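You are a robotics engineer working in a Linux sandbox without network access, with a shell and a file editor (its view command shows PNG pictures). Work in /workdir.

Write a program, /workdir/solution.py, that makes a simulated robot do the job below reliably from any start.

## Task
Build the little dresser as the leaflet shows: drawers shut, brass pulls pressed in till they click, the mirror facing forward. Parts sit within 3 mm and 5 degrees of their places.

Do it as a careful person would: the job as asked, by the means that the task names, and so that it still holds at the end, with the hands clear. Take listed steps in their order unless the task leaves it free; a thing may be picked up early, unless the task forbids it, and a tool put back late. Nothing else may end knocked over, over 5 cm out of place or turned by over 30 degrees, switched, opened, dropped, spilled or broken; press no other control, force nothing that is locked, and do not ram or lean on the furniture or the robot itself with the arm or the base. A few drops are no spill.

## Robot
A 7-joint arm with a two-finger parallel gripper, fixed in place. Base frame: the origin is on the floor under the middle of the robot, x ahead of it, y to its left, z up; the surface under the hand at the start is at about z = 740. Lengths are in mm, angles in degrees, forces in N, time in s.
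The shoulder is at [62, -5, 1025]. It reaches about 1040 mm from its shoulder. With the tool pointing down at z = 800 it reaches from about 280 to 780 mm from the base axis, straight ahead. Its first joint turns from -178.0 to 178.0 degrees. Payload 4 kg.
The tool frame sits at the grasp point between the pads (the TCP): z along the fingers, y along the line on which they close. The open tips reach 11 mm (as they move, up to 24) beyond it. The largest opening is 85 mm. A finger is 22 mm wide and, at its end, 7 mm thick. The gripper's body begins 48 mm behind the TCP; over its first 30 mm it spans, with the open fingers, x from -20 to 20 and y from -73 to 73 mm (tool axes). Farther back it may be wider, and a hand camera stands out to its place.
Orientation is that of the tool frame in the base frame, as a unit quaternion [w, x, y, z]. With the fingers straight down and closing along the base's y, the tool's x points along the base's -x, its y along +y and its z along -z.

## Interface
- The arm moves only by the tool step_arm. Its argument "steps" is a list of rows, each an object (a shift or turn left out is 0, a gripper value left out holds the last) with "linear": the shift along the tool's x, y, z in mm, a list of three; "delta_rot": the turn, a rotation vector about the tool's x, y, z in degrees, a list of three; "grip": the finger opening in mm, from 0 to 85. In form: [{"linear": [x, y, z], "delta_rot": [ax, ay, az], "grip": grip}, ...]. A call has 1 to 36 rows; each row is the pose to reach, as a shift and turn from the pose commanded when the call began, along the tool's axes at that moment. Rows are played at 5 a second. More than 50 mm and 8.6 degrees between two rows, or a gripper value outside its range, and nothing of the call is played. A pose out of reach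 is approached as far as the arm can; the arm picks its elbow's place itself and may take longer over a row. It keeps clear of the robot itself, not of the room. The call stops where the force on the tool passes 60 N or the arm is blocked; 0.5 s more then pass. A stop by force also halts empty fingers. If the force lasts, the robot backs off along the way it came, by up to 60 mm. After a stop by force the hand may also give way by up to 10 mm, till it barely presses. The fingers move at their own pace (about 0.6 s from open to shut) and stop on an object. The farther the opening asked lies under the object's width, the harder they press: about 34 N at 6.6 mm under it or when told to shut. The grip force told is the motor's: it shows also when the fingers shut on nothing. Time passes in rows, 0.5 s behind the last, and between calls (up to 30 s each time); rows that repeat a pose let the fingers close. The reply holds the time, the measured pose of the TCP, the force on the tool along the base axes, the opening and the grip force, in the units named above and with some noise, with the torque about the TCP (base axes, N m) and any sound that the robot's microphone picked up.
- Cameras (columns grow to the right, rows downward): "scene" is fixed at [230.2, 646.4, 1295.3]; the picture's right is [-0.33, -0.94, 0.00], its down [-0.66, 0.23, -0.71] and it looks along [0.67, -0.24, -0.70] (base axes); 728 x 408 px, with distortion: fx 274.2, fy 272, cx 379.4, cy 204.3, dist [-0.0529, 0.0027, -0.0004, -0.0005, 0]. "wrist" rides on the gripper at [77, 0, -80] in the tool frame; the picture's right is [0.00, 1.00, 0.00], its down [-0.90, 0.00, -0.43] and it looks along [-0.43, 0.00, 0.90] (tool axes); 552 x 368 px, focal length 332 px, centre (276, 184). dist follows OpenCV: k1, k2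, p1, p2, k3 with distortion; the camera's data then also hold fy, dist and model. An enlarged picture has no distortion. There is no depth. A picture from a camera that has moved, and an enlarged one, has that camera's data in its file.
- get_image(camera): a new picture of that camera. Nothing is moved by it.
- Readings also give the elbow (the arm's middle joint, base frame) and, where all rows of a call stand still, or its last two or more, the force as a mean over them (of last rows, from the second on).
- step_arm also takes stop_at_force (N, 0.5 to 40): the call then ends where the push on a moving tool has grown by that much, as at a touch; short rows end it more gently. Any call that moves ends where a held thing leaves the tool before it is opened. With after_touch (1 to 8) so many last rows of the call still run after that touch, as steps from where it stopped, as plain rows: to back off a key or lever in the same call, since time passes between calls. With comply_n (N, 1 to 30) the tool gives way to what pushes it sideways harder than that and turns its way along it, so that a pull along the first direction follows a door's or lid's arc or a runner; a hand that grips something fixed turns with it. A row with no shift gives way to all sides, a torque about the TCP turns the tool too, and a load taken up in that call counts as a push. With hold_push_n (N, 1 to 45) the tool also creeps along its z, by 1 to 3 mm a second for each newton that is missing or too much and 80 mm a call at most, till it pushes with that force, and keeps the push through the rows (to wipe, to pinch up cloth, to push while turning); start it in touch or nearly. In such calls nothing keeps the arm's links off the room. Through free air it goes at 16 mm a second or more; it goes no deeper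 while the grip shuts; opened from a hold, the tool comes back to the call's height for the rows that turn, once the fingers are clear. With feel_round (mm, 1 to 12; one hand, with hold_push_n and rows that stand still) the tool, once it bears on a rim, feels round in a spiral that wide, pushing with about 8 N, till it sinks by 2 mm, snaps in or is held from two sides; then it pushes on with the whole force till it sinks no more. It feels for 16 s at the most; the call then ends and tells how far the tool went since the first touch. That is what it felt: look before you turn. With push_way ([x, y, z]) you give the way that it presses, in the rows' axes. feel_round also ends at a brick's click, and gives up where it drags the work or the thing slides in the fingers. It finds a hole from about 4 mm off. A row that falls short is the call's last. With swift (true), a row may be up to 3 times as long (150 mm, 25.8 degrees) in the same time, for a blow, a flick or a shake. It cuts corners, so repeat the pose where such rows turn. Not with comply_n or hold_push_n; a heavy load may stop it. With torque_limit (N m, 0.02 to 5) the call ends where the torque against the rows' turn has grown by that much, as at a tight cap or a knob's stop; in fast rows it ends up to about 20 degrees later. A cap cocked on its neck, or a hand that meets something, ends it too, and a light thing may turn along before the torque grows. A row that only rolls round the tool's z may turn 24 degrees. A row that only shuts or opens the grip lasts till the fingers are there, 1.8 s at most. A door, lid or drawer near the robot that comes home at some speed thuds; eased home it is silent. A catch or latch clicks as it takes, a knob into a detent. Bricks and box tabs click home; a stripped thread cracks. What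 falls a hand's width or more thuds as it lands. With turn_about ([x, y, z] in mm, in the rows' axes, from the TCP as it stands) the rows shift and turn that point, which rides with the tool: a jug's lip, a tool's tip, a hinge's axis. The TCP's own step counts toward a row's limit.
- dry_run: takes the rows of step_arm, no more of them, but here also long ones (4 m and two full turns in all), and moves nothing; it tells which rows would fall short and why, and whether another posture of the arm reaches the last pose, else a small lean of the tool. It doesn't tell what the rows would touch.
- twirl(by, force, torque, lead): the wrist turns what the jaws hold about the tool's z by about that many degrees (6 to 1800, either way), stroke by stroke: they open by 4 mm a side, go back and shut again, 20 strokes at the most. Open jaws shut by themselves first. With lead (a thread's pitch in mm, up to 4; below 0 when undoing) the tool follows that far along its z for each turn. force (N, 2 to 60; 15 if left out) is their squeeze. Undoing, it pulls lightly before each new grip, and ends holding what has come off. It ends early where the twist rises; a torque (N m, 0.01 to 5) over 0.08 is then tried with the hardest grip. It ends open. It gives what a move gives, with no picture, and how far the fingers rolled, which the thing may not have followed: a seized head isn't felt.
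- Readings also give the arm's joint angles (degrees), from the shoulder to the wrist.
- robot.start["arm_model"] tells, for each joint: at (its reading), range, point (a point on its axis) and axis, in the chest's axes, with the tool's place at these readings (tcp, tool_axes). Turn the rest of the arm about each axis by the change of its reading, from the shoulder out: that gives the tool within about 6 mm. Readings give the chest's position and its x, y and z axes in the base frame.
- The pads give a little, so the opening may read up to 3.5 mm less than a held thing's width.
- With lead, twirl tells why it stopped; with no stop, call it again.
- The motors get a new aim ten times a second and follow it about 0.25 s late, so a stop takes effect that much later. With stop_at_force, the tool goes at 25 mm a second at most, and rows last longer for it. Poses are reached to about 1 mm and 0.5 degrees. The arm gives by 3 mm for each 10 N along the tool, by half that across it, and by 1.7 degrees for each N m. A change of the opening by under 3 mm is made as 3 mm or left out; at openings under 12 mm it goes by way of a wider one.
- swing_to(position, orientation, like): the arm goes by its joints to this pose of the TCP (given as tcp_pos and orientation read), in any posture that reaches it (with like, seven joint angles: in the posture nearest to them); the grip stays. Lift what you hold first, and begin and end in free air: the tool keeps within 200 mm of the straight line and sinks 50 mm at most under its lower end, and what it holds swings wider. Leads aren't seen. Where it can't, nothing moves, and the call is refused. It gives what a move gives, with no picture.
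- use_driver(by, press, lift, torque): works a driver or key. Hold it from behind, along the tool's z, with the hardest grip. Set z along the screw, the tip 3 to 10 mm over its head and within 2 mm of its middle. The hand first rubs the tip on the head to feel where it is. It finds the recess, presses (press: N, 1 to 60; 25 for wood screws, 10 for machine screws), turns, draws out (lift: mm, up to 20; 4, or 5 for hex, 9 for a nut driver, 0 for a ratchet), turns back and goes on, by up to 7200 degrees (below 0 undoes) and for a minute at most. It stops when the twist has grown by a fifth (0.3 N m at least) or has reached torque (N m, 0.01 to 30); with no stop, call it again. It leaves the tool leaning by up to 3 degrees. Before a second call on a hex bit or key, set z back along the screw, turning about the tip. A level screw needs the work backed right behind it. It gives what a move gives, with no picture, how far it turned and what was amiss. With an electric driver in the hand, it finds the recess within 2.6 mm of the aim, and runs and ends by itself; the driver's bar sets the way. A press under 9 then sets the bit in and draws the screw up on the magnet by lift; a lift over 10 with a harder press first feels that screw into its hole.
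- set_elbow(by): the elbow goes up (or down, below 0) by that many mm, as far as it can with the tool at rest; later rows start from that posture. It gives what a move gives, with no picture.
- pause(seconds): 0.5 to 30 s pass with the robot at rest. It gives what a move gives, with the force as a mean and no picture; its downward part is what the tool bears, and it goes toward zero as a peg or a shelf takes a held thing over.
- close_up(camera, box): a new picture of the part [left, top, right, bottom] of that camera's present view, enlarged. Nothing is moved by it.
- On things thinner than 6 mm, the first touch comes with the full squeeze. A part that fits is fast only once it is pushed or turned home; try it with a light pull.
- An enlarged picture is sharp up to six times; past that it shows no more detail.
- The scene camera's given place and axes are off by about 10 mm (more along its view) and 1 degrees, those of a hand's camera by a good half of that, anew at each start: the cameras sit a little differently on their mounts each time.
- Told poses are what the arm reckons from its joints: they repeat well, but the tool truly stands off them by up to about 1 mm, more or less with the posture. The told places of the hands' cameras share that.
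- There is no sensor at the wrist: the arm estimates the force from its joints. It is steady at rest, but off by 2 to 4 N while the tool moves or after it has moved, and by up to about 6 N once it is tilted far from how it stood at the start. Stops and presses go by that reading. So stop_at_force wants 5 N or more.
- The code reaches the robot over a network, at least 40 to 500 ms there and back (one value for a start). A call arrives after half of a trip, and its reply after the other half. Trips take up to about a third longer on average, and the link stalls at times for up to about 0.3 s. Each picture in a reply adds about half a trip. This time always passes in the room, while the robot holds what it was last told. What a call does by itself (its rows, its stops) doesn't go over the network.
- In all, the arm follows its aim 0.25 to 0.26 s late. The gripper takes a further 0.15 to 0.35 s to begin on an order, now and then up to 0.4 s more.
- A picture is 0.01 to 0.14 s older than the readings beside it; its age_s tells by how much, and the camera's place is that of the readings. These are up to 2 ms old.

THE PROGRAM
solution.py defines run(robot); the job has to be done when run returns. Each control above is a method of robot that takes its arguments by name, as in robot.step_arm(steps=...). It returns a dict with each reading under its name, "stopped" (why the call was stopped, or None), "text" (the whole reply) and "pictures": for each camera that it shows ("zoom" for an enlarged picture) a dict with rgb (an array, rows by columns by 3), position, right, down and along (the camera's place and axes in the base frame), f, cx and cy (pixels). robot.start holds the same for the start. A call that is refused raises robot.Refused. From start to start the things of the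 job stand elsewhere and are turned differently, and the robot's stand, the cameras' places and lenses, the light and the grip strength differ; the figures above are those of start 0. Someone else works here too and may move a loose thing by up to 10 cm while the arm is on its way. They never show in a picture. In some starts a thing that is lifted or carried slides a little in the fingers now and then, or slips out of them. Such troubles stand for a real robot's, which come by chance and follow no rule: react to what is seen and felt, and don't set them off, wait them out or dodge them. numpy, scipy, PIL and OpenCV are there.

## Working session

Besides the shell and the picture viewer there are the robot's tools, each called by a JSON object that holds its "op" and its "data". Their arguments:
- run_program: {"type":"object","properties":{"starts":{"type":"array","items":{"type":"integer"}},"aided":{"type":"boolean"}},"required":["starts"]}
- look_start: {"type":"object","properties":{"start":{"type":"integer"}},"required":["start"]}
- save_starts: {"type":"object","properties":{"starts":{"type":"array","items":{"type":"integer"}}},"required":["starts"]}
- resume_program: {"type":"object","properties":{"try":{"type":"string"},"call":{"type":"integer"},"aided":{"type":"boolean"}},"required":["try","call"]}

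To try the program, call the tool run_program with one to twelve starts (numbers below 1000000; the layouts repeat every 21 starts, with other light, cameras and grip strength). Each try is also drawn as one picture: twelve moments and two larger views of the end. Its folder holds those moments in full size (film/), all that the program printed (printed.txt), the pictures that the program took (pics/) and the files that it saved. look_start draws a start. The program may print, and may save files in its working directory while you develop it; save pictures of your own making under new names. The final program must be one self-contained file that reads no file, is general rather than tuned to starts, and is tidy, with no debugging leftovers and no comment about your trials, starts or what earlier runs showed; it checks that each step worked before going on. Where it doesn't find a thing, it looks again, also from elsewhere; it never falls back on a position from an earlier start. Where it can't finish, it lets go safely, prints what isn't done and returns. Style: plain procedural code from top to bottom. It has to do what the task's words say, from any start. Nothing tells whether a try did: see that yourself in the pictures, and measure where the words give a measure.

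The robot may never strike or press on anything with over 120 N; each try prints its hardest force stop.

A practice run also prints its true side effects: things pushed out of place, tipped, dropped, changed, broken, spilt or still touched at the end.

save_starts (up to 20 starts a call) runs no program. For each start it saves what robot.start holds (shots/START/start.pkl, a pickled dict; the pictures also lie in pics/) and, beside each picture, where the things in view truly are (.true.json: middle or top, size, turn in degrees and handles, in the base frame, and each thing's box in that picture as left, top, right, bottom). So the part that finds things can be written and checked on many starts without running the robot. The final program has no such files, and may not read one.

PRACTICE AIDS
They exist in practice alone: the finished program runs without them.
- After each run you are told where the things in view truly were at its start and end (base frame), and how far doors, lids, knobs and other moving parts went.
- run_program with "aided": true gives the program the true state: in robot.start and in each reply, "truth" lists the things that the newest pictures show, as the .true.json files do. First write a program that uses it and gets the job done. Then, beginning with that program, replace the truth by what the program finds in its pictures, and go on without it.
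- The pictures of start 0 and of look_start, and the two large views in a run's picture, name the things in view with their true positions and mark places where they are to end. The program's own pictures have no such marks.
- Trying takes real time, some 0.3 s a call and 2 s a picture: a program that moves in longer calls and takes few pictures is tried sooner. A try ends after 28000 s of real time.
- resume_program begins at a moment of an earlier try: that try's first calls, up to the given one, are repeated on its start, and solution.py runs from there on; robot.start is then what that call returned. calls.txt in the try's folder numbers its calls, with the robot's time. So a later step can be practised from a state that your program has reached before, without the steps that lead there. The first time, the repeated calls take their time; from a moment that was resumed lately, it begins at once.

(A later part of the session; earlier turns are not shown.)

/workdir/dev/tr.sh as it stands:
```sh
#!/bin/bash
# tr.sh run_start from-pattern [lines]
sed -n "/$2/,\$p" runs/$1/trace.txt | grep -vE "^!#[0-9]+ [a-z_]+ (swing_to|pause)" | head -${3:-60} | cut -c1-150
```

{"op": "run_program", "data": {"starts": [105,106,107,108,109,110,111,112], "aided": true}}

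```text
start 105: the program ran to its end; ended at 1338 s after 527 calls; force stops 0; side effects: none; picture: runs/029_start105/film.png
truly, at the start (base frame, mm): dresser plinth middle [467.0, 202.0, 751.0], turned 93.0 degrees; left dresser side middle [593.0, 455.0, 821.0], turned -99.0 degrees; right dresser side middle [584.0, 398.0, 821.0], turned -99.0 degrees; back panel middle [601.0, 526.0, 810.0], turned -9.0 degrees; little drawer middle [344.0, -77.0, 760.0], turned -102.0 degrees; little drawer middle [505.0, -41.0, 760.0], turned -95.0 degrees; little drawer middle [435.0, -303.0, 760.0], turned -168.0 degrees; dresser top middle [370.0, 519.0, 758.0], turned 82.0 degrees; mirror post middle [602.0, -209.0, 793.0], turned -114.0 degrees; mirror post middle [582.0, -254.0, 793.0], turned -114.0 degrees; framed mirror middle [611.0, 585.0, 796.0], turned -9.0 degrees; brass pull middle [617.0, 44.0, 755.0], turned -91.0 degrees; brass pull middle [616.0, 4.0, 755.0], turned -91.0 degrees; brass pull middle [615.0, -36.0, 755.0], turned -91.0 degrees; post holder middle [592.0, -232.0, 748.0], turned -114.0 degrees
truly, at the end (base frame, mm): dresser plinth middle [467.0, 202.0, 751.0], turned 93.0 degrees; left dresser side middle [468.0, 116.0, 822.0], turned 93.0 degrees; right dresser side middle [459.0, 289.0, 822.0], turned 93.0 degrees; back panel middle [414.0, 200.0, 825.0], turned -87.0 degrees; little drawer middle [344.0, -77.0, 760.0], turned -102.0 degrees; little drawer middle [505.0, -41.0, 760.0], turned -95.0 degrees; little drawer middle [435.0, -303.0, 760.0], turned -168.0 degrees; dresser top middle [370.0, 519.0, 758.0], turned 82.0 degrees; mirror post middle [602.0, -209.0, 793.0], turned -114.0 degrees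; mirror post middle [582.0, -254.0, 793.0], turned -114.0 degrees; framed mirror middle [581.0, 395.0, 796.0], turned -9.0 degrees; brass pull middle [616.0, 4.0, 755.0], turned -91.0 degrees; brass pull middle [615.0, -36.0, 755.0], turned -91.0 degrees; panel rack middle [596.0, 490.0, 750.0], turned -99.0 degrees; knob holder middle [616.0, 4.0, 746.0], turned -91.0 degrees
At the left side: the left side slipped out of the fingers.
At the left side: the left side is not where it was.
At the back: the back slipped out of the fingers.
At the back: there is no way to take the back.
At the back: the back is not where it was.
the mirror slipped out of the fingers
recovered mirror
calls 526 real 1723 s

start 106: the program ran to its end; ended at 643 s after 268 calls; force stops 0; side effects: none; picture: runs/029_start106/film.png
truly, at the start (base frame, mm): dresser plinth middle [497.0, 19.0, 751.0], turned -81.0 degrees; left dresser side middle [569.0, 271.0, 821.0], turned -103.0 degrees; right dresser side middle [556.0, 215.0, 821.0], turned -103.0 degrees; back panel middle [584.0, 341.0, 810.0], turned -13.0 degrees; little drawer middle [328.0, -227.0, 760.0], turned -82.0 degrees; little drawer middle [507.0, -218.0, 760.0], turned -96.0 degrees; little drawer middle [383.0, -423.0, 760.0], turned 177.0 degrees; dresser top middle [355.0, 272.0, 758.0], turned -92.0 degrees; mirror post middle [630.0, -272.0, 793.0], turned -104.0 degrees; mirror post middle [617.0, -321.0, 793.0], turned -104.0 degrees; framed mirror middle [597.0, 399.0, 796.0], turned -13.0 degrees; brass pull middle [665.0, -126.0, 755.0], turned -96.0 degrees; brass pull middle [661.0, -166.0, 755.0], turned -96.0 degrees; brass pull middle [657.0, -206.0, 755.0], turned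 -96.0 degrees; post holder middle [624.0, -296.0, 748.0], turned -104.0 degrees; knob holder middle [661.0, -166.0, 746.0], turned -96.0 degrees
truly, at the end (base frame, mm): dresser plinth middle [497.0, 19.0, 751.0], turned -81.0 degrees; left dresser side middle [505.0, -67.0, 822.0], turned 99.0 degrees; right dresser side middle [479.0, 104.0, 822.0], turned 99.0 degrees; back panel middle [443.0, 10.0, 825.0], turned 99.0 degrees; little drawer middle [328.0, -227.0, 760.0], turned -82.0 degrees; little drawer middle [507.0, -218.0, 760.0], turned -96.0 degrees; little drawer middle [383.0, -423.0, 760.0], turned 177.0 degrees; dresser top middle [355.0, 272.0, 758.0], turned -92.0 degrees; mirror post middle [630.0, -272.0, 793.0], turned -104.0 degrees; mirror post middle [617.0, -321.0, 793.0], turned -104.0 degrees; framed mirror middle [568.0, 275.0, 796.0], turned 166.0 degrees; panel rack middle [575.0, 306.0, 750.0], turned -103.0 degrees
At the right side: the right side slipped out of the fingers.
At the back: the back slipped out of the fingers.
the mirror slipped out of the fingers
recovered mirror
calls 268 real 893 s

start 107: the program ran to its end; ended at 1948 s after 844 calls; force stops 0; side effects: none; picture: runs/029_start107/film.png
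truly, at the start (base frame, mm): dresser plinth middle [303.0, 479.0, 751.0], turned -136.0 degrees; left dresser side middle [251.0, 694.0, 821.0], turned -49.0 degrees; right dresser side middle [288.0, 651.0, 821.0], turned -49.0 degrees; back panel middle [203.0, 747.0, 810.0], turned 41.0 degrees; little drawer middle [379.0, 246.0, 760.0], turned -44.0 degrees; little drawer middle [499.0, 327.0, 760.0], turned -50.0 degrees; little drawer middle [635.0, 156.0, 760.0], turned -170.0 degrees; dresser top middle [-17.0, 646.0, 758.0], turned 134.0 degrees; mirror post middle [637.0, 406.0, 793.0], turned -53.0 degrees; mirror post middle [667.0, 366.0, 793.0], turned -53.0 degrees; framed mirror middle [163.0, 792.0, 796.0], turned 41.0 degrees; brass pull middle [480.0, 571.0, 755.0], turned -50.0 degrees; brass pull middle [505.0, 540.0, 755.0], turned -50.0 degrees; brass pull middle [531.0, 510.0, 755.0], turned -50.0 degrees; knob holder middle [505.0, 540.0, 746.0], turned -50.0 degrees
truly, at the end (base frame, mm): dresser plinth middle [303.0, 479.0, 751.0], turned -136.0 degrees; left dresser side middle [238.0, 422.0, 822.0], turned 44.0 degrees; right dresser side middle [362.0, 543.0, 822.0], turned 45.0 degrees; back panel middle [252.0, 664.0, 763.0], turned 41.0 degrees; little drawer middle [379.0, 246.0, 760.0], turned -44.0 degrees; little drawer middle [499.0, 327.0, 760.0], turned -50.0 degrees; little drawer middle [635.0, 156.0, 760.0], turned -170.0 degrees; dresser top middle [-17.0, 646.0, 758.0], turned 134.0 degrees; mirror post middle [637.0, 406.0, 793.0], turned -53.0 degrees; mirror post middle [667.0, 366.0, 793.0], turned -53.0 degrees; framed mirror middle [163.0, 792.0, 796.0], turned 41.0 degrees; brass pull middle [480.0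, 571.0, 755.0], turned -50.0 degrees; brass pull middle [505.0, 540.0, 755.0], turned -50.0 degrees; brass pull middle [531.0, 510.0, 755.0], turned -50.0 degrees
At the left side: the left side slipped out of the fingers.
At the back: the back slipped out of the fingers.
At the back: there is no way to take the back.
At the back: the back is not to be found.
At the back: the back is not to be found.
FAILED at back Trouble('the back could not be put in')
calls 838 real 2181 s

start 108: the program ran to its end; ended at 761 s after 291 calls; force stops 0; side effects: none; picture: runs/029_start108/film.png
truly, at the start (base frame, mm): dresser plinth middle [249.0, 360.0, 751.0], turned -146.0 degrees; left dresser side middle [222.0, 691.0, 821.0], turned -46.0 degrees; right dresser side middle [261.0, 650.0, 821.0], turned -46.0 degrees; back panel middle [171.0, 741.0, 810.0], turned 44.0 degrees; little drawer middle [359.0, 176.0, 760.0], turned -44.0 degrees; little drawer middle [492.0, 297.0, 760.0], turned -47.0 degrees; little drawer middle [619.0, 68.0, 760.0], turned -149.0 degrees; dresser top middle [62.0, 507.0, 758.0], turned 140.0 degrees; mirror post middle [615.0, 385.0, 793.0], turned -53.0 degrees; mirror post middle [645.0, 345.0, 793.0], turned -53.0 degrees; framed mirror middle [129.0, 784.0, 796.0], turned 44.0 degrees; brass pull middle [498.0, 497.0, 755.0], turned -52.0 degrees; brass pull middle [523.0, 466.0, 755.0], turned -52.0 degrees; brass pull middle [548.0, 434.0, 755.0], turned -52.0 degrees; knob holder middle [523.0, 466.0, 746.0], turned -52.0 degrees; post holder middle [630.0, 365.0, 748.0], turned -53.0 degrees
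truly, at the end (base frame, mm): dresser plinth middle [249.0, 360.0, 751.0], turned -146.0 degrees; right dresser side middle [319.0, 411.0, 822.0], turned 34.0 degrees; back panel middle [152.0, 661.0, 763.0], turned 46.0 degrees; little drawer middle [359.0, 176.0, 760.0], turned -44.0 degrees; little drawer middle [492.0, 297.0, 760.0], turned -47.0 degrees; little drawer middle [619.0, 68.0, 760.0], turned -149.0 degrees; dresser top middle [62.0, 507.0, 758.0], turned 140.0 degrees; mirror post middle [615.0, 385.0, 793.0], turned -53.0 degrees; mirror post middle [645.0, 345.0, 793.0], turned -53.0 degrees; framed mirror middle [129.0, 784.0, 796.0], turned 44.0 degrees; brass pull middle [498.0, 497.0, 755.0], turned -52.0 degrees; brass pull middle [523.0, 466.0, 755.0], turned -52.0 degrees; brass pull middle [548.0, 434.0, 755.0], turned -52.0 degrees; panel rack middle [196.0, 715.0, 750.0], turned -46.0 degrees
At the right side: the right side slipped out of the fingers.
At the back: the back slipped out of the fingers.
At the back: there is no way to take the back.
At the back: there is no way to take the back.
At the back: there is no way to take the back.
FAILED at back Trouble('the back could not be put in')
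calls 291 real 959 s

start 109: the program ran to its end; ended at 308 s after 115 calls; force stops 0; side effects: dc left is still touched; picture: runs/029_start109/film.png
truly, at the start (base frame, mm): dresser plinth middle [285.0, 329.0, 751.0], turned -86.0 degrees; left dresser side middle [192.0, 634.0, 821.0], turned -70.0 degrees; right dresser side middle [211.0, 580.0, 821.0], turned -70.0 degrees; back panel middle [166.0, 701.0, 810.0], turned 20.0 degrees; little drawer middle [435.0, 136.0, 760.0], turned -46.0 degrees; little drawer middle [559.0, 236.0, 760.0], turned -49.0 degrees; little drawer middle [670.0, 36.0, 760.0], turned -120.0 degrees; dresser top middle [31.0, 490.0, 758.0], turned 137.0 degrees; mirror post middle [719.0, 242.0, 793.0], turned -40.0 degrees; mirror post middle [757.0, 211.0, 793.0], turned -40.0 degrees; framed mirror middle [146.0, 757.0, 796.0], turned 20.0 degrees; brass pull middle [560.0, 452.0, 755.0], turned -74.0 degrees; brass pull middle [571.0, 413.0, 755.0], turned -74.0 degrees; brass pull middle [582.0, 375.0, 755.0], turned -74.0 degrees; knob holder middle [571.0, 413.0, 746.0], turned -74.0 degrees; post holder middle [738.0, 227.0, 748.0], turned -40.0 degrees
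truly, at the end (base frame, mm): dresser plinth middle [285.0, 329.0, 751.0], turned -86.0 degrees; left dresser side middle [284.0, 505.0, 965.0], turned -5.0 degrees; right dresser side middle [275.0, 415.0, 822.0], turned 94.0 degrees; back panel middle [166.0, 701.0, 810.0], turned 20.0 degrees; little drawer middle [435.0, 136.0, 760.0], turned -46.0 degrees; little drawer middle [559.0, 236.0, 760.0], turned -49.0 degrees; little drawer middle [670.0, 36.0, 760.0], turned -120.0 degrees; dresser top middle [31.0, 490.0, 758.0], turned 137.0 degrees; mirror post middle [719.0, 242.0, 793.0], turned -40.0 degrees; mirror post middle [757.0, 211.0, 793.0], turned -40.0 degrees; framed mirror middle [146.0, 757.0, 796.0], turned 20.0 degrees; brass pull middle [560.0, 452.0, 755.0], turned -74.0 degrees; brass pull middle [571.0, 413.0, 755.0], turned -74.0 degrees; brass pull middle [582.0, 375.0, 755.0], turned -74.0 degrees; knob holder middle [571.0, 413.0, 746.0], turned -74.0 degrees; dresser leaflet middle [649.0, 590.0, 873.0], turned -49.0 degrees
At the left side: the left side slipped out of the fingers.
At the left side: no clear way for the arm.
At the left side: no clear way for the arm.
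At the left side: no clear way for the arm.
At the left side: no clear way for the arm.
At the left side: no clear way for the arm.
At the left side: no clear way for the arm.
At the left side: no clear way for the arm.
At the left side: no clear way for the arm.
At the left side: no clear way for the arm.
At the left side: no clear way for the arm.
At the left side: no clear way for the arm.
At the left side: no clear way for the arm.
At the left side: no clear way for the arm.
At the left side: no clear way for the arm.
At the left side: no clear way for the arm.
At the left side: no clear way for the arm.
At the left side: no clear way for the arm.
At the left side: no clear way for the arm.
At the left side: no clear way for the arm.
At the left side: no clear way for the arm.
At the left side: no clear way for the arm.
At the left side: no clear way for the arm.
At the left side: no clear way for the arm.
At the left side: no clear way for the arm.
At the left side: no clear way for the arm.
At the left side: no clear way for the arm.
At the left side: no clear way for the arm.
At the left side: no clear way for the arm.
At the left side: no clear way for the arm.
FAILED at left side Trouble('the left side could not be put in')
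calls 115 real 543 s

start 110: the program ran to its end; ended at 673 s after 261 calls; force stops 0; side effects: none; picture: runs/029_start110/film.png
truly, at the start (base frame, mm): dresser plinth middle [432.0, -27.0, 751.0], turned 25.0 degrees; left dresser side middle [567.0, 210.0, 821.0], turned -95.0 degrees; right dresser side middle [563.0, 153.0, 821.0], turned -95.0 degrees; back panel middle [571.0, 281.0, 810.0], turned -5.0 degrees; little drawer middle [318.0, -283.0, 760.0], turned -89.0 degrees; little drawer middle [479.0, -275.0, 760.0], turned -97.0 degrees; little drawer middle [465.0, -477.0, 760.0], turned 172.0 degrees; dresser top middle [345.0, 332.0, 758.0], turned 79.0 degrees; mirror post middle [670.0, -283.0, 793.0], turned -60.0 degrees; mirror post middle [695.0, -326.0, 793.0], turned -60.0 degrees; framed mirror middle [576.0, 341.0, 796.0], turned -5.0 degrees; brass pull middle [695.0, -117.0, 755.0], turned -114.0 degrees; brass pull middle [679.0, -154.0, 755.0], turned -114.0 degrees; brass pull middle [662.0, -190.0, 755.0], turned -114.0 degrees; knob holder middle [679.0, -154.0, 746.0], turned -114.0 degrees; post holder middle [683.0, -304.0, 748.0], turned -60.0 degrees
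truly, at the end (base frame, mm): dresser plinth middle [432.0, -27.0, 751.0], turned 25.0 degrees; left dresser side middle [352.0, -60.0, 822.0], turned 25.0 degrees; right dresser side middle [509.0, 14.0, 822.0], turned 25.0 degrees; back panel middle [588.0, 170.0, 763.0], turned 0.0 degrees; little drawer middle [318.0, -283.0, 760.0], turned -89.0 degrees; little drawer middle [479.0, -275.0, 760.0], turned -97.0 degrees; little drawer middle [465.0, -477.0, 760.0], turned 172.0 degrees; dresser top middle [345.0, 332.0, 758.0], turned 79.0 degrees; mirror post middle [670.0, -283.0, 793.0], turned -60.0 degrees; mirror post middle [695.0, -326.0, 793.0], turned -60.0 degrees; framed mirror middle [571.0, 340.0, 796.0], turned -3.0 degrees; brass pull middle [695.0, -117.0, 755.0], turned -114.0 degrees; brass pull middle [679.0, -154.0, 755.0], turned -114.0 degrees; brass pull middle [662.0, -190.0, 755.0], turned -114.0 degrees; panel rack middle [566.0, 244.0, 750.0], turned -93.0 degrees; dresser leaflet middle [835.0, -98.0, 873.0], turned -90.0 degrees
At the right side: the right side slipped out of the fingers.
At the back: the back slipped out of the fingers.
At the back: there is no way to take the back.
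At the back: there is no way to take the back.
At the back: there is no way to take the back.
FAILED at back Trouble('the back could not be put in')
calls 261 real 884 s

start 111: the program ran to its end; ended at 2000 s after 915 calls; force stops 0; side effects: dc left is still touched; picture: runs/029_start111/film.png
truly, at the start (base frame, mm): dresser plinth middle [551.0, 84.0, 751.0], turned 172.0 degrees; left dresser side middle [574.0, 307.0, 821.0], turned -109.0 degrees; right dresser side middle [555.0, 253.0, 821.0], turned -109.0 degrees; back panel middle [595.0, 375.0, 810.0], turned -19.0 degrees; little drawer middle [360.0, -106.0, 760.0], turned -90.0 degrees; little drawer middle [514.0, -232.0, 760.0], turned -90.0 degrees; little drawer middle [448.0, -424.0, 760.0], turned -163.0 degrees; dresser top middle [348.0, 307.0, 758.0], turned 79.0 degrees; mirror post middle [622.0, -269.0, 793.0], turned -88.0 degrees; mirror post middle [624.0, -319.0, 793.0], turned -88.0 degrees; framed mirror middle [615.0, 432.0, 796.0], turned -19.0 degrees; brass pull middle [626.0, -60.0, 755.0], turned -94.0 degrees; brass pull middle [623.0, -100.0, 755.0], turned -94.0 degrees; brass pull middle [620.0, -140.0, 755.0], turned -94.0 degrees; knob holder middle [623.0, -100.0, 746.0], turned -94.0 degrees; post holder middle [623.0, -294.0, 748.0], turned -88.0 degrees
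truly, at the end (base frame, mm): dresser plinth middle [551.0, 84.0, 751.0], turned 172.0 degrees; left dresser side middle [572.0, 318.0, 847.0], turned -109.0 degrees; right dresser side middle [465.0, 92.0, 822.0], turned 172.0 degrees; back panel middle [597.0, 379.0, 810.0], turned -19.0 degrees; little drawer middle [360.0, -106.0, 760.0], turned -90.0 degrees; little drawer middle [514.0, -232.0, 760.0], turned -90.0 degrees; little drawer middle [448.0, -424.0, 760.0], turned -163.0 degrees; dresser top middle [348.0, 307.0, 758.0], turned 79.0 degrees; mirror post middle [622.0, -269.0, 793.0], turned -88.0 degrees; mirror post middle [624.0, -319.0, 793.0], turned -88.0 degrees; framed mirror middle [615.0, 432.0, 796.0], turned -19.0 degrees; brass pull middle [626.0, -60.0, 755.0], turned -94.0 degrees; brass pull middle [623.0, -100.0, 755.0], turned -94.0 degrees; brass pull middle [620.0, -140.0, 755.0], turned -94.0 degrees; panel rack middle [583.0, 341.0, 750.0], turned -109.0 degrees
At the left side: the left side slipped out of the fingers.
At the left side: the left side could not be set down.
At the left side: the left side could not be set down.
At the left side: the left side could not be set down.
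At the left side: the left side could not be set down.
At the left side: the left side could not be set down.
At the left side: the left side could not be set down.
At the left side: the left side could not be set down.
At the left side: the left side could not be set down.
At the left side: the left side could not be set down.
At the left side: the left side could not be set down.
At the left side: the left side could not be set down.
At the left side: the left side could not be set down.
At the left side: the left side could not be set down.
At the left side: the left side could not be set down.
At the left side: the left side could not be set down.
At the left side: the left side could not be set down.
At the left side: the left side could not be set down.
At the left side: the left side could not be set down.
At the left side: the left side could not be set down.
At the left side: the left side could not be set down.
At the left side: the left side could not be set down.
At the left side: the left side could not be set down.
At the left side: the left side could not be set down.
At the left side: the left side could not be set down.
At the left side: the left side could not be set down.
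At the left side: the left side could not be set down.
At the left side: the left side could not be set down.
At the left side: the left side could not be set down.
FAILED at left side Trouble('the left side could not be put in')
calls 915 real 3256 s

start 112: the program ran to its end; ended at 1090 s after 402 calls; force stops 0; side effects: none; picture: runs/029_start112/film.png
truly, at the start (base frame, mm): dresser plinth middle [518.0, 188.0, 751.0], turned 175.0 degrees; left dresser side middle [570.0, 404.0, 821.0], turned -82.0 degrees; right dresser side middle [578.0, 348.0, 821.0], turned -82.0 degrees; back panel middle [558.0, 474.0, 810.0], turned 8.0 degrees; little drawer middle [360.0, -43.0, 760.0], turned -89.0 degrees; little drawer middle [506.0, -28.0, 760.0], turned -90.0 degrees; little drawer middle [385.0, -289.0, 760.0], turned 179.0 degrees; dresser top middle [344.0, 483.0, 758.0], turned -97.0 degrees; mirror post middle [587.0, -166.0, 793.0], turned -123.0 degrees; mirror post middle [560.0, -208.0, 793.0], turned -123.0 degrees; framed mirror middle [550.0, 534.0, 796.0], turned 8.0 degrees; brass pull middle [677.0, 63.0, 755.0], turned -104.0 degrees; brass pull middle [667.0, 25.0, 755.0], turned -104.0 degrees; brass pull middle [657.0, -14.0, 755.0], turned -104.0 degrees; panel rack middle [563.0, 439.0, 750.0], turned -82.0 degrees
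truly, at the end (base frame, mm): dresser plinth middle [518.0, 188.0, 751.0], turned 175.0 degrees; left dresser side middle [604.0, 177.0, 822.0], turned 176.0 degrees; right dresser side middle [343.0, 248.0, 760.0], turned -5.0 degrees; back panel middle [514.0, 119.0, 825.0], turned 6.0 degrees; little drawer middle [360.0, -43.0, 760.0], turned -89.0 degrees; little drawer middle [506.0, -28.0, 760.0], turned -90.0 degrees; little drawer middle [385.0, -289.0, 760.0], turned 179.0 degrees; dresser top middle [344.0, 483.0, 758.0], turned -97.0 degrees; mirror post middle [587.0, -166.0, 793.0], turned -123.0 degrees; mirror post middle [560.0, -208.0, 793.0], turned -123.0 degrees; framed mirror middle [566.0, 406.0, 796.0], turned -172.0 degrees; brass pull middle [677.0, 63.0, 755.0], turned -104.0 degrees; brass pull middle [667.0, 25.0, 755.0], turned -104.0 degrees; brass pull middle [657.0, -14.0, 755.0], turned -104.0 degrees; panel rack middle [563.0, 439.0, 750.0], turned -82.0 degrees; dresser leaflet middle [823.0, 236.0, 873.0], turned -93.0 degrees
At the right side: the right side slipped out of the fingers.
At the left side: the left side is not where it was.
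At the back: the back slipped out of the fingers.
At the back: the back is not where it was.
the mirror slipped out of the fingers
recovered mirror
calls 402 real 1448 s
```

```bash
cd /workdir; dev/tr.sh 029_start112 "== right side" 100 | grep -vE "^ #[0-9]+ (take|withdraw|let_go) " | cut -c1-140 | head -70
```

```text
== right side from call 0, real 14 s
-- plan #0 right side -1 w10 tool [  0.   4. 128. 125. 125.  -5.]  0s
 v5 rack refine 0.62/699 -1.6 0.7 0.1 -0.1 -0.0 -0.1 e 0.5 -0.7 0.1 -0.2
 v5 rack refine 0.68/129 -1.6 0.4 -0.1 0.0 -0.0 -0.0 e 0.5 -0.9 -0.1 -0.2
 v6 right side _stock 0.86/497 -0.1 0.0 -0.1 -0.0 -0.0 -0.0 e 0.7 -1.4 -0.7 -0.2
!#9 take [ 0. -0. 20.] at [576.9, 343.7, 887.4] F [ 1 -4  4] w 25.8  
!#10 take g0 at [576.9, 343.7, 887.5] F [ 1 -4  4] w 9.9  
 #11 lift [ -3.   -0.  -33.9] at [577.5, 344.0, 921.6] F [ 0 -2  0] w 9.9  
-- inject (0, 40)
 #13 put_in g85 at [490.6, 244.2, 941.0] F [2 2 1] w 85.1  
 #14 put_in g0 at [490.6, 244.2, 940.8] F [2 2 1] w 0.0  
## At the right side: the right side slipped out of the fingers.
-- recover #14 lost ['right side'] held None
 v26 rack refine 0.44/1301 -0.0 -0.4 -0.1 -0.0 -0.2 0.1 
 v26 rack refine 0.51/635 0.0 -0.5 0.3 0.0 0.0 0.1 
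-- locate #26 right side views 3 at [521. 327. 778.] up [ 0.92 -0.06  0.4 ] share 0.77 e 1.2 -0.6 -1.2 0.6 tilt 66 6s
-- locate #40 right side views 4 at [521. 327. 777.] up [ 0.91 -0.05  0.4 ] share 0.82 e 0.4 -0.8 -1.6 0.3 tilt 66 11s
 v47 plinth refine 0.85/289 0.5 0.3 0.2 -0.0 -0.0 0.1 e 1.6 1.1 1.2 0.4
-- plan #47 right side -28 w9.999999999999979 tool [  -0.  -65.  138. -101. -101.  -42.] rest rack [571. 343. 760.] tilt 0 10s
 v53 right side _stock 0.83/200 0.4 0.2 -0.3 -0.1 -0.1 -0.2 e 0.6 -0.5 -1.9 -0.2 tilt 66
!#55 take [ 0.3 -0.4 55.4] at [450.4, 407.6, 831.0] F [ 1 -4 -1] w 20.9  
!#56 take [-0. -0. 20.] at [461.9, 397.4, 818.8] F [ 0 -4  0] w 20.9  
!#57 take g0 at [462.2, 397.1, 819.9] F [ 1 -5  2] w 13.3  
!#58 lift [ 32.   98.1 -79.8] at [462.2, 397.7, 949.3] F [ 0 -6 -2] w 9.9  
 #59 lift [ 10.7  32.7 -26.6] at [462.1, 397.7, 993.0] F [ 1 -3 -3] w 9.9  
 v61 right side t_held 0.95/230 -0.1 -0.3 -0.9 -0.8 -1.1 0.2 e -0.3 -0.7 -1.8 0.1 tilt 54
 v66 right side t_held 0.75/231 -0.1 -0.1 -0.2 -0.3 -0.3 0.4 e 0.4 0.3 -1.1 -0.1
 v66 rack refine 0.40/640 0.8 0.2 -0.5 -0.1 -0.2 -0.1 e 1.3 -1.2 -0.5 -0.2
 v66 rack refine 0.77/166 0.8 0.2 -0.5 0.0 -0.0 -0.1 e 1.3 -1.3 -0.5 -0.2
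 #67 set_down [-21.3   0.4  20.6] at [505.9, 332.9, 917.2] F [ 3 -3  1] w 9.9  
!#68 set_down [-15.3   0.1  15.1] at [506.1, 333.2, 897.2] F [ 1 -4  4] w 9.9  
!#69 set_down [ 0.5 -0.  -0.5] at [506.0, 333.2, 897.1] F [ 2 -4  3] w 9.9  
-- plan #71 right side -1 w10 tool [  0.   4. 128. 125. 125.  -5.]  0s
 v78 rack refine 0.48/695 -0.9 -0.5 0.2 0.1 -0.0 0.1 e 0.5 -1.8 0.2 -0.1
 v78 rack refine 0.81/126 -1.0 -0.3 -0.3 -0.0 -0.0 0.0 e 0.4 -1.5 -0.3 -0.2
 v79 right side _stock 0.87/491 0.2 -1.1 -0.1 0.0 0.0 0.4 e 0.4 -1.0 -0.9 0.2
 #84 lift [ -3.   -0.  -33.9] at [573.7, 343.7, 922.5] F [ 1 -2 -1] w 9.9  
 v89 right side t_held 0.95/239 1.2 -0.2 0.0 -0.0 -0.5 -0.1 e 0.2 0.5 -0.7 -0.5
 v89 plinth resser 0.95/344 -0.5 -0.4 -0.7 0.0 -0.1 -0.1 e 1.1 0.8 0.4 0.4
 #90 put_in [ 0.4  0.  31.4] at [426.0, 191.1, 909.6] F [ 1 -3  0] w 9.9  
 v92 right side t_held 0.96/241 1.3 -0.2 0.1 0.0 -0.5 -0.0 e 0.1 0.9 -0.6 -0.5
 v92 plinth resser 0.95/319 -0.1 -0.0 -0.3 0.0 -0.0 -0.0 e 1.0 0.7 0.1 0.3
 #93 put_in [-0.4 -0.6  2.6] at [427.0, 192.3, 906.5] F [ 2 -2  0] w 9.9  
!#94 push_home [ 1.5 -0.  19.5] at [426.9, 191.8, 889.6] F [ 0 -5  5] w 9.9  
 v97 plinth resser 0.93/398 -0.4 -0.2 -0.3 0.0 -0.1 0.2 e 0.6 0.6 -0.1 0.5
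 v97 right side _place 0.93/194 0.2 -0.1 -0.0 -0.0 -0.2 0.1 e 1.3 0.7 -0.3 0.6
   placed right side [ 0.17 -0.12 -0.01 -0.08  0.03  0.07]
== left side from call 97, real 356 s
-- plan #97 left side -1 w10 tool [   0.    4.  128. -125.  125.    5.]  0s
 v103 rack refine 0.55/757 0.2 1.1 -0.6 -0.1 -0.1 -0.0 e 0.6 -0.4 -0.6 -0.2
 v103 rack refine 0.70/260 0.3 0.6 -0.3 0.0 -0.0 0.0 e 0.6 -1.0 -0.3 -0.1
 v104 left side _stock 0.14/616 0.1 -2.5 0.0 0.1 -1.1 0.3 e 8.4 -4.0 -0.9 0.2 tilt 8
## At the left side: the left side is not where it was.
-- recover #104 lost ['left side'] held None
 v118 rack refine 0.74/1234 0.3 -0.6 0.5 -0.0 -0.1 0.1 e 0.9 -1.5 0.4 -0.1
-- locate #118 left side views 3 at [568. 412. 822.] up [0.13 0.   0.99] share 0.56 e 0.9 -1.2 0.6 -0.3 tilt 8 7s
-- locate #137 left side views 4 at [568. 412. 821.] up [0.13 0.   0.99] share 0.53 e 1.1 -1.0 -0.1 -0.1 tilt 8 11s
 v146 plinth refine 0.71/526 0.5 0.5 -0.2 0.0 -0.1 -0.3 e 1.1 1.1 0.8 0.2
-- plan #146 left side -1 w10 tool [   0.    4.  128. -125.  125.    5.]  1s
 v151 left side _stock 0.91/521 -0.1 1.3 -1.4 0.2 -0.2 0.0 e 0.8 0.1 -1.4 -0.1 tilt 8
 #156 lift [ -3.1  -4.5 -33.6] at [566.8, 425.4, 919.9] F [ 0 -2  0] w 9.9  
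 v161 left side t_held 0.98/282 0.7 -0.2 0.5 0.0 0.3 -0.2 e 0.9 -0.3 -1.4 0.4
 v161 plinth resser 0.79/431 -0.0 -0.8 0.3 0.1 0.0 0.1 e 1.0 0.3 1.1 0.3
 #162 put_in [ 3.2 -0.1 30. ] at [606.4, 176.9, 909.3] F [ 1 -2  1] w 9.9  
 v164 left side t_held 0.98/278 0.8 -0.2 0.3 0.0 0.3 -0.1 e 1.1 0.2 -1.2 0.4
 v164 plinth resser 0.72/408 0.2 0.4 -0.4 0.0 -0.0 0.0 e 1.3 0.6 0.8 0.4
!#165 put_in [-0.1 -0.1  2.7] at [606.6, 176.9, 906.5] F [ 0 -4  1] w 9.9  
!#166 push_home [ 1.7 -0.  19.7] at [606.4, 176.9, 888.6] F [3 1 4] w 9.9  
 v169 plinth resser 0.77/539 -0.1 -0.1 0.1 -0.0 -0.1 -0.1 e 1.2 0.5 0.9 0.3
 v169 left side _place 0.94/207 0.2 -0.1 0.1 -0.1 -0.2 -0.1 e 1.0 0.6 0.1 0.2
```

```bash
cd /workdir && dev/tr.sh 029_start111 "slipped" 48 | cut -c1-140; echo; dev/tr.sh 029_start109 "slipped" 24 | cut -c1-140
```

```text
## At the left side: the left side slipped out of the fingers.
-- recover #36 lost ['left side'] held None
 #37 withdraw g30 at [596.3, 232.1, 946.8] F [-2  0  1] w 30.1  
 v51 rack refine 0.70/1285 0.6 0.2 -0.3 -0.0 -0.1 0.1 e 0.9 0.9 -0.3 -0.3
-- locate #51 left side views 3 at [544. 203. 768.] up [-1.   -0.01 -0.04] share 0.84 e -0.7 0.7 1.6 8.9 tilt 93 7s
-- locate #65 left side views 4 at [543. 203. 767.] up [-1.   -0.   -0.05] share 0.87 e 0.1 0.3 1.7 -3.2 tilt 93 11s
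 v72 plinth refine 0.73/415 0.1 0.3 -0.2 0.0 -0.0 -0.0 e -0.3 1.4 0.8 0.2
-- plan #72 left side -93 w9.999999999999993 tool [ -0. -69. 102. -47.  47.  81.] rest rack [495. 269. 810.] tilt 90 13s
 #73 take g60 at [575.1, 211.3, 1072.3] F [-2 -1 -1] w 60.2  
 v78 left side _stock 0.93/416 -0.2 0.1 -0.8 0.0 -0.1 -0.2 e -0.2 0.4 0.8 0.7 tilt 93
 #79 take g33 at [439.5, 237.8, 834.8] F [-2 -1 -2] w 32.6  
!#80 take [ 1.3 -0.3 53.9] at [459.3, 207.1, 795.6] F [-4  1 -1] w 32.6  
 #81 take [-0. -0. 20.] at [466.2, 195.1, 780.6] F [-1 -1 -3] w 32.6  
 #82 take g0 at [466.6, 195.5, 783.7] F [-3  1  2] w 19.8  
 #83 lift [  5.2  89.4 -94.9] at [466.3, 194.7, 911.2] F [-3  0 -1] w 9.9  
 #84 lift [  1.7  29.8 -31.6] at [466.3, 194.4, 954.5] F [-3  0 -2] w 9.9  
 v86 left side t_held 0.94/216 0.1 -0.5 -0.1 -1.6 -0.3 0.1 e -0.8 0.3 1.3 0.1 tilt 108
-- slid left side [ 7.7  0.   3.  -0.  -5.7 -0. ]
 v93 left side t_held 0.94/215 0.3 -0.2 0.2 -1.3 -0.5 -0.6 e 1.0 1.2 0.3 -0.3 tilt 89
 v93 rack refine 0.70/166 -0.2 -0.8 -0.1 -0.0 -0.1 0.0 e 0.7 0.1 -0.1 -0.2
 #94 set_down [12.5  1.4 26.7] at [594.3, 235.5, 905.5] F [-1  1 -3] w 9.9  
 #95 set_down [ 8.7  0.5 20.1] at [594.2, 235.6, 886.6] F [-3  0  2] w 9.9  
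 #96 set_down [-0.3 -0.  -0.6] at [594.2, 235.6, 886.6] F [-2  0  2] w 9.9  
 #97 let_go g33 at [594.2, 235.6, 886.6] F [-2  0 -2] w 33.3  
 #98 let_go [  0.   0. -75.] at [566.7, 247.1, 953.8] F [-2  0 -3] w 33.3  
-- plan #98 left side -20 w9.999999999999993 tool [ -0. -58. 107. -79.  79.  62.] rest rack [569. 311. 760.] tilt 0 5s
 #99 take g60 at [566.6, 247.0, 953.6] F [-2  0 -3] w 60.5  
 v103 rack refine 0.78/421 -0.3 -0.2 0.1 0.2 -0.1 -0.1 e 0.4 -0.2 0.1 -0.4
 v104 left side _stock 0.99/290 0.2 -0.6 -0.4 -0.2 -0.1 -0.1 e 0.2 -0.4 0.1 -0.3
 #105 take g23.999999999999993 at [612.1, 228.5, 940.5] F [-1  1  1] w 24.3  
 #106 take [ 1.3  0.5 54.7] at [598.2, 233.7, 887.3] F [-3  1  0] w 24.3  
 #107 take [-0. -0. 20.] at [594.1, 235.6, 868.5] F [-2  2  0] w 24.3  
 #108 take g0 at [594.1, 235.5, 868.6] F [-2  2  0] w 9.9  
 #109 lift [  31.6    0.  -126.6] at [593.5, 234.9, 998.6] F [-2  1 -1] w 9.9  
 #110 lift [ 10.5   0.  -42.2] at [593.9, 235.1, 1042.2] F [-2 -2  0] w 9.9  
 v112 left side t_held 0.98/223 0.5 -0.1 -0.0 0.1 -0.1 -0.1 e 0.2 0.1 -0.2 -0.3
 v120 left side t_held 0.92/194 0.7 0.1 0.2 0.1 -1.2 0.9 e 1.1 1.6 -1.1 -1.2 tilt 3
-- slid left side [ 4.1  0.  11.   0.  -0.9  0. ]
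 v120 rack refine 0.67/62 -4.0 -0.4 -1.2 0.1 -0.1 -0.0 e -3.5 -0.5 -1.2 -0.4
!#121 set_down [26.3  4.3 -3.2] at [506.2, 337.5, 891.9] F [-2 -1 -5] w 9.9  
!#122 set_down [25.1 -0.1  7.4] at [506.4, 337.3, 887.4] F [-4 -2 -4] w 9.9 stopped in row 8: touch 
!#123 set_down [-10.9  -0.9  -2.7] at [506.2, 336.1, 898.2] F [-2  1 -6] w 9.9  
 v125 left side t_held 0.98/192 0.1 0.0 -0.0 0.1 0.7 0.0 e -0.1 0.8 0.3 -0.4 tilt 2
-- slid left side [ 1.8  0.  -2.4  0.  -3.6 -0. ]
 v125 rack refine 0.78/173 -4.3 3.7 -1.3 0.0 -0.2 -0.2 e -7.9 3.2 -1.3 -0.6
!#126 set_down [4.2 5.2 7.6] at [513.6, 339.4, 891.8] F [-3 -1 -5] w 9.9  
!#127 wriggle [ 6.7 -0.1  2.2] at [513.4, 339.4, 887.9] F [-1  0 -1] w 9.9 stopped in row 27: touch 
!#128 set_down [19.6 -0.7  6.7] at [513.8, 340.1, 888.0] F [-3  0 -1] w 9.9 stopped in row 3: touch 

## At the left side: the left side slipped out of the fingers.
-- recover #39 lost ['left side'] held None
 #40 withdraw g30 at [207.1, 548.4, 1081.0] F [-2  2  0] w 30.0  
 v50 rack refine 0.78/1124 1.1 -0.7 0.3 -0.0 -0.0 0.0 e 0.2 -0.2 0.3 -0.2
-- locate #50 left side views 3 at [231. 505. 762.] up [-1.   -0.02  0.01] share 0.86 e 0.6 0.1 -0.2 -49.9 tilt 89 6s
-- locate #64 left side views 4 at [231. 505. 763.] up [-1.   -0.01  0.02] share 0.88 e 0.2 0.2 -0.3 -18.5 tilt 89 10s
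 v71 plinth refine 0.92/433 -0.3 0.8 -1.0 0.0 0.0 -0.4 e -0.8 0.7 0.0 -0.1
-- plan #71 left side -41 w9.999999999999979 tool [  0.  73. 137.  91.  91. -52.] rest rack [214. 577. 760.] tilt 0 8s
 #72 take g60 at [208.8, 434.8, 1072.1] F [-1  0 -1] w 59.9  
 v77 left side _stock 0.96/404 0.4 -0.9 -0.0 0.1 0.4 0.2 e 0.9 -0.8 -0.3 -18.4 tilt 89
 #78 take g33 at [365.6, 466.3, 832.2] F [-2  2  0] w 32.8  
 #79 take [-1.1 -0.2 56.7] at [324.9, 467.1, 792.9] F [-2  3  0] w 32.8  
 #80 take [-0. -0. 20.] at [310.9, 467.9, 778.3] F [-2  2  0] w 32.8  
!#81 take g0 at [312.2, 468.0, 781.8] F [1 2 5] w 24.4  
 #82 lift [ -1.4 -92.2 -92.3] at [311.5, 467.3, 908.6] F [-2  1 -2] w 10.1  
 #83 lift [ -0.5 -30.7 -30.8] at [311.2, 467.5, 951.7] F [ 0  1 -1] w 10.1  
 v85 left side t_held 0.93/320 -0.1 -0.3 -0.1 0.4 0.2 -0.5 e 0.3 0.2 -0.8 0.4 tilt 71
-- slid left side [-0.   0.  -6.   0.   3.1  0. ]
## At the left side: no clear way for the arm.
-- recover #85 lost [] held left side
 #86 withdraw [ -0.5 -35.3 -35.4] at [311.3, 467.2, 1002.0] F [-1  3 -2] w 10.1  
## At the left side: no clear way for the arm.
-- recover #87 lost [] held left side
!#88 withdraw [  0.   0. -50.] at [343.7, 465.0, 1034.3] F [-1  1 -2] w 10.1  {'out of reach, approached as far as the arm can': 'row 13 (ro
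```

```bash
cd /workdir && dev/tr.sh 029_start112 "== back" 200 | grep -vE "^ #[0-9]+ (take|withdraw|let_go) " | cut -c1-150 | head -75; ls runs/029_start112/film | tr '\n' ' '
```

```text
== back from call 169, real 603 s
-- plan #169 back -2 w6 tool [-30.   0. 120.   0. 180.   0.]  1s
 v173 rack refine 0.78/656 -0.1 0.2 -0.4 0.0 -0.1 -0.0 e 0.8 -1.3 -0.4 -0.1
 v174 back _stock 0.90/397 0.8 0.2 -0.1 -4.4 -0.0 -0.1 e -0.7 -0.9 -1.3 -0.2 tilt 5
 #179 lift [ -0.   0. -34.] at [528.0, 466.8, 899.6] F [ 2 -2  0] w 6.1  
-- inject (0, 55)
 #180 put_in g85 at [515.2, 453.3, 951.7] F [2 0 0] w 85.1  
 #181 put_in g0 at [515.2, 453.3, 951.6] F [2 0 0] w 0.0  
## At the back: the back slipped out of the fingers.
-- recover #181 lost ['back'] held None
 v198 rack refine 0.51/1022 -0.1 -0.3 0.5 -0.0 -0.0 -0.1 e 0.7 -1.5 0.5 -0.2
 v198 rack refine 0.69/847 -0.1 -0.2 0.5 -0.0 -0.0 -0.1 e 0.7 -1.5 0.5 -0.2
-- locate #198 back views 3 at [527. 505. 808.] up [ 0.02 -0.56 -0.83] share 0.59 e 1.5 1.0 0.6 -0.3 tilt 38 6s
-- locate #212 back views 3 at [528. 504. 809.] up [ 0.03 -0.59 -0.81] share 0.63 e 1.3 -0.7 0.7 -0.0 tilt 38 7s
 v219 plinth refine 0.70/578 0.2 0.6 -0.6 0.0 -0.0 0.1 e 1.3 1.1 0.4 0.4
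-- plan #219 back -17 w6.000000000000022 tool [-86.   0. 128. 171.  -0.  56.] rest rack [575. 343. 746.] tilt 0 3s
 v225 back _stock 0.83/225 0.4 -2.1 0.0 -2.0 -0.1 -0.0 e -1.1 -0.5 -0.8 0.0 tilt 38
!#230 lift [ 57.5  80.4 -85.2] at [439.0, 534.4, 992.9] F [-2 -4 -2] w 6.1  
 #231 lift [ 19.2  26.8 -28.4] at [439.0, 534.4, 1035.9] F [ 0 -3  0] w 6.1  
 v233 back t_held 0.95/142 1.1 -0.1 0.1 0.0 -0.1 -0.5 e -0.1 -0.4 -0.9 0.3 tilt 38
 v239 back t_held 0.96/158 1.1 0.2 -0.0 0.0 -0.2 -0.6 e -0.5 -0.5 -0.4 -0.1
 v239 rack refine 0.88/715 0.4 0.5 -0.5 -0.1 -0.1 -0.1 e 1.1 -1.0 -0.5 -0.3
 #240 set_down [-17.8  -0.4  24.9] at [489.1, 331.4, 893.5] F [ 1 -4 -1] w 6.1  
!#241 set_down [-12.8   0.   17.5] at [489.4, 331.1, 883.4] F [ 4  1 -1] w 6.1 stopped in row 12: touch 
!#242 set_down [  9.7  -0.  -13.9] at [488.3, 331.9, 900.6] F [ 4 -1  1] w 6.1  
 v244 back t_held 0.94/158 1.1 -0.1 0.1 -0.0 -0.0 -0.4 e -0.4 -0.8 -0.3 0.3
 v244 rack refine 0.91/732 0.2 -0.2 -0.6 -0.1 -0.1 0.0 e 1.4 -1.2 -0.6 -0.2
!#245 set_down [-3.3  0.7  6.3] at [489.6, 331.0, 893.2] F [ 2 -5  0] w 6.1  
 #246 wriggle [-4.3  0.4  5.5] at [489.1, 330.5, 886.6] F [ 2 -1 -1] w 6.1  
 #247 wriggle [-0.5  0.2  2. ] at [490.2, 330.5, 885.1] F [ 1 -2  1] w 6.1  
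!#248 set_down [-7.8 -0.5  9.9] at [489.9, 331.2, 874.6] F [ 1 -2  5] w 6.1  
!#249 set_down [ 0.4 -0.  -0.6] at [489.9, 331.2, 874.6] F [ 1 -2  5] w 6.1  
-- plan #251 back -2 w6 tool [ 30.   0. 120. 180.   0.   0.]  1s
 v256 rack refine 0.57/651 -0.8 0.2 0.3 -0.1 0.0 0.1 e 0.6 -1.1 0.3 -0.1
 v256 rack refine 0.68/473 -0.8 0.2 0.2 -0.1 -0.0 0.1 e 0.6 -1.0 0.2 -0.1
 v257 back _stock 0.28/273 0.1 0.0 -0.0 0.2 0.0 -0.0 e -0.4 24.2 5.4 -0.1 tilt 27
## At the back: the back is not where it was.
-- recover #257 lost ['back'] held None
 v270 rack refine 0.55/1147 0.2 -1.0 0.4 -0.0 -0.0 0.0 
 v270 rack refine 0.73/884 0.2 -0.6 0.4 -0.1 -0.0 -0.0 
-- locate #270 back views 3 at [578. 318. 803.] up [-0.   -0.44  0.9 ] share 0.70 e 1.6 1.3 -0.6 0.0 tilt 27 6s
-- locate #287 back views 4 at [578. 319. 804.] up [-0.   -0.44  0.9 ] share 0.65 e 1.1 0.4 -0.1 -0.1 tilt 27 10s
 v294 plinth refine 0.68/651 0.2 0.0 -0.6 0.1 -0.1 0.0 e 1.5 1.2 0.4 0.4
-- plan #294 back -2 w6 tool [ 30.   0. 120. 180.   0.   0.]  1s
 v301 back _stock 0.79/274 0.5 -0.2 -0.5 -0.1 0.2 -0.5 e 1.8 0.4 -0.6 -0.6 tilt 27
 #306 lift [  0.   15.  -30.5] at [550.8, 290.1, 888.3] F [ 0 -2 -1] w 6.1  
 v314 back t_held 0.98/124 -1.3 0.0 0.2 0.0 0.0 -0.2 e 1.3 0.4 -0.4 -0.3
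 v314 plinth resser 0.91/734 0.1 -0.3 0.2 0.1 -0.3 -0.1 e 1.6 0.9 0.6 0.4
 v314 left side resser 0.92/46 -0.1 0.2 -0.0 -0.0 -0.1 0.0 e 1.2 0.8 -0.3 0.3
 v314 right side resser 0.90/368 0.1 0.1 -0.0 0.0 -0.0 0.1 e 2.3 0.7 0.6 0.5
 #315 put_in [ 0.3  1.3 34.4] at [482.5, 137.0, 1015.7] F [0 0 2] w 6.1  
 v317 back t_held 0.97/124 -1.2 0.0 0.2 0.0 0.1 -0.2 e 0.6 0.2 -0.6 0.2
 v317 plinth resser 0.91/693 -0.3 0.0 0.0 0.0 0.0 0.0 e 1.4 0.9 0.6 0.4
 v317 left side resser 0.83/34 -0.0 0.2 -0.0 -0.0 -0.0 -0.1 e 0.9 0.9 -0.3 0.3
 v317 right side resser 0.91/343 -0.3 0.0 -0.1 -0.0 0.1 -0.0 e 1.8 0.7 0.6 0.5
 #318 put_in [ 0.5 -0.2  2.2] at [481.6, 136.9, 1013.1] F [0 0 2] w 6.1  
 #319 wriggle [-0.1 -0.1  5. ] at [482.1, 136.7, 1007.9] F [ 1 -1  2] w 6.1  
 #320 wriggle [0.  0.2 1.4] at [481.8, 136.9, 1006.5] F [ 1 -2  1] w 6.1  
 #321 push_home [ 0.2 -0.1 12.6] at [481.7, 136.8, 994.3] F [ 0 -1  3] w 6.1  
 v323 back t_held 0.96/119 -0.8 0.0 0.1 -0.1 0.8 -0.2 e 2.0 0.2 -1.1 0.4
 #324 push_home [ 0.3 -0.1 65.4] at [481.9, 137.0, 928.4] F [ 3 -1  3] w 6.1  
!#325 push_home [ 0.5  0.  49.6] at [482.7, 137.1, 882.1] F [-1  0  4] w 6.1 stopped in row 27: touch 
!#326 let_go g34 at [482.6, 137.1, 882.1] F [-1  0  4] w 33.8  
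 v328 plinth resser 0.88/685 -0.2 0.0 0.3 -0.1 0.0 0.1 e 1.2 0.9 0.9 0.5
 v328 left side resser 0.74/94 -0.2 -0.1 0.0 0.0 0.0 0.1 e 0.5 0.9 0.0 0.4
 v328 right side resser 0.92/262 -0.1 -0.1 -0.1 0.0 0.0 -0.1 e 0.6 0.8 0.7 0.4
 v328 back _place 0.90/141 0.2 -0.1 -0.2 -0.2 0.2 0.0 e 2.3 -0.3 0.2 0.3
   placed back [-0.38 -0.19 -0.38 -0.34  0.49 -0.12]
== mirror 328
 v333 rack refine 0.51/543 0.1 0.3 -0.4 -0.0 -0.1 -0.0 e 0.9 -1.3 -0.4 -0.1
 v333 rack refine 0.81/364 0.2 0.3 -0.3 -0.0 -0.0 -0.0 e 0.9 -1.3 -0.3 -0.1
 v334 mirror _stock 0.73/525 2.1 0.3 0.0 -6.2 0.0 0.0 e 1.0 0.0 -1.7 -0.1 tilt 7
 #339 lift [ -5.9   0.  -33.5] at [541.7, 533.4, 879.8] F [2 0 0] w 8.0  
-- recover #342 lost [] held mirror
-- inject (0, 80)
00_0s.png 01_45s.png 02_86s.png 03_139s.png 04_198s.png 05_277s.png 06_346s.png 07_476s.png 08_672s.png 09_831s.png 10_975s.png 11_1090s.png 
```

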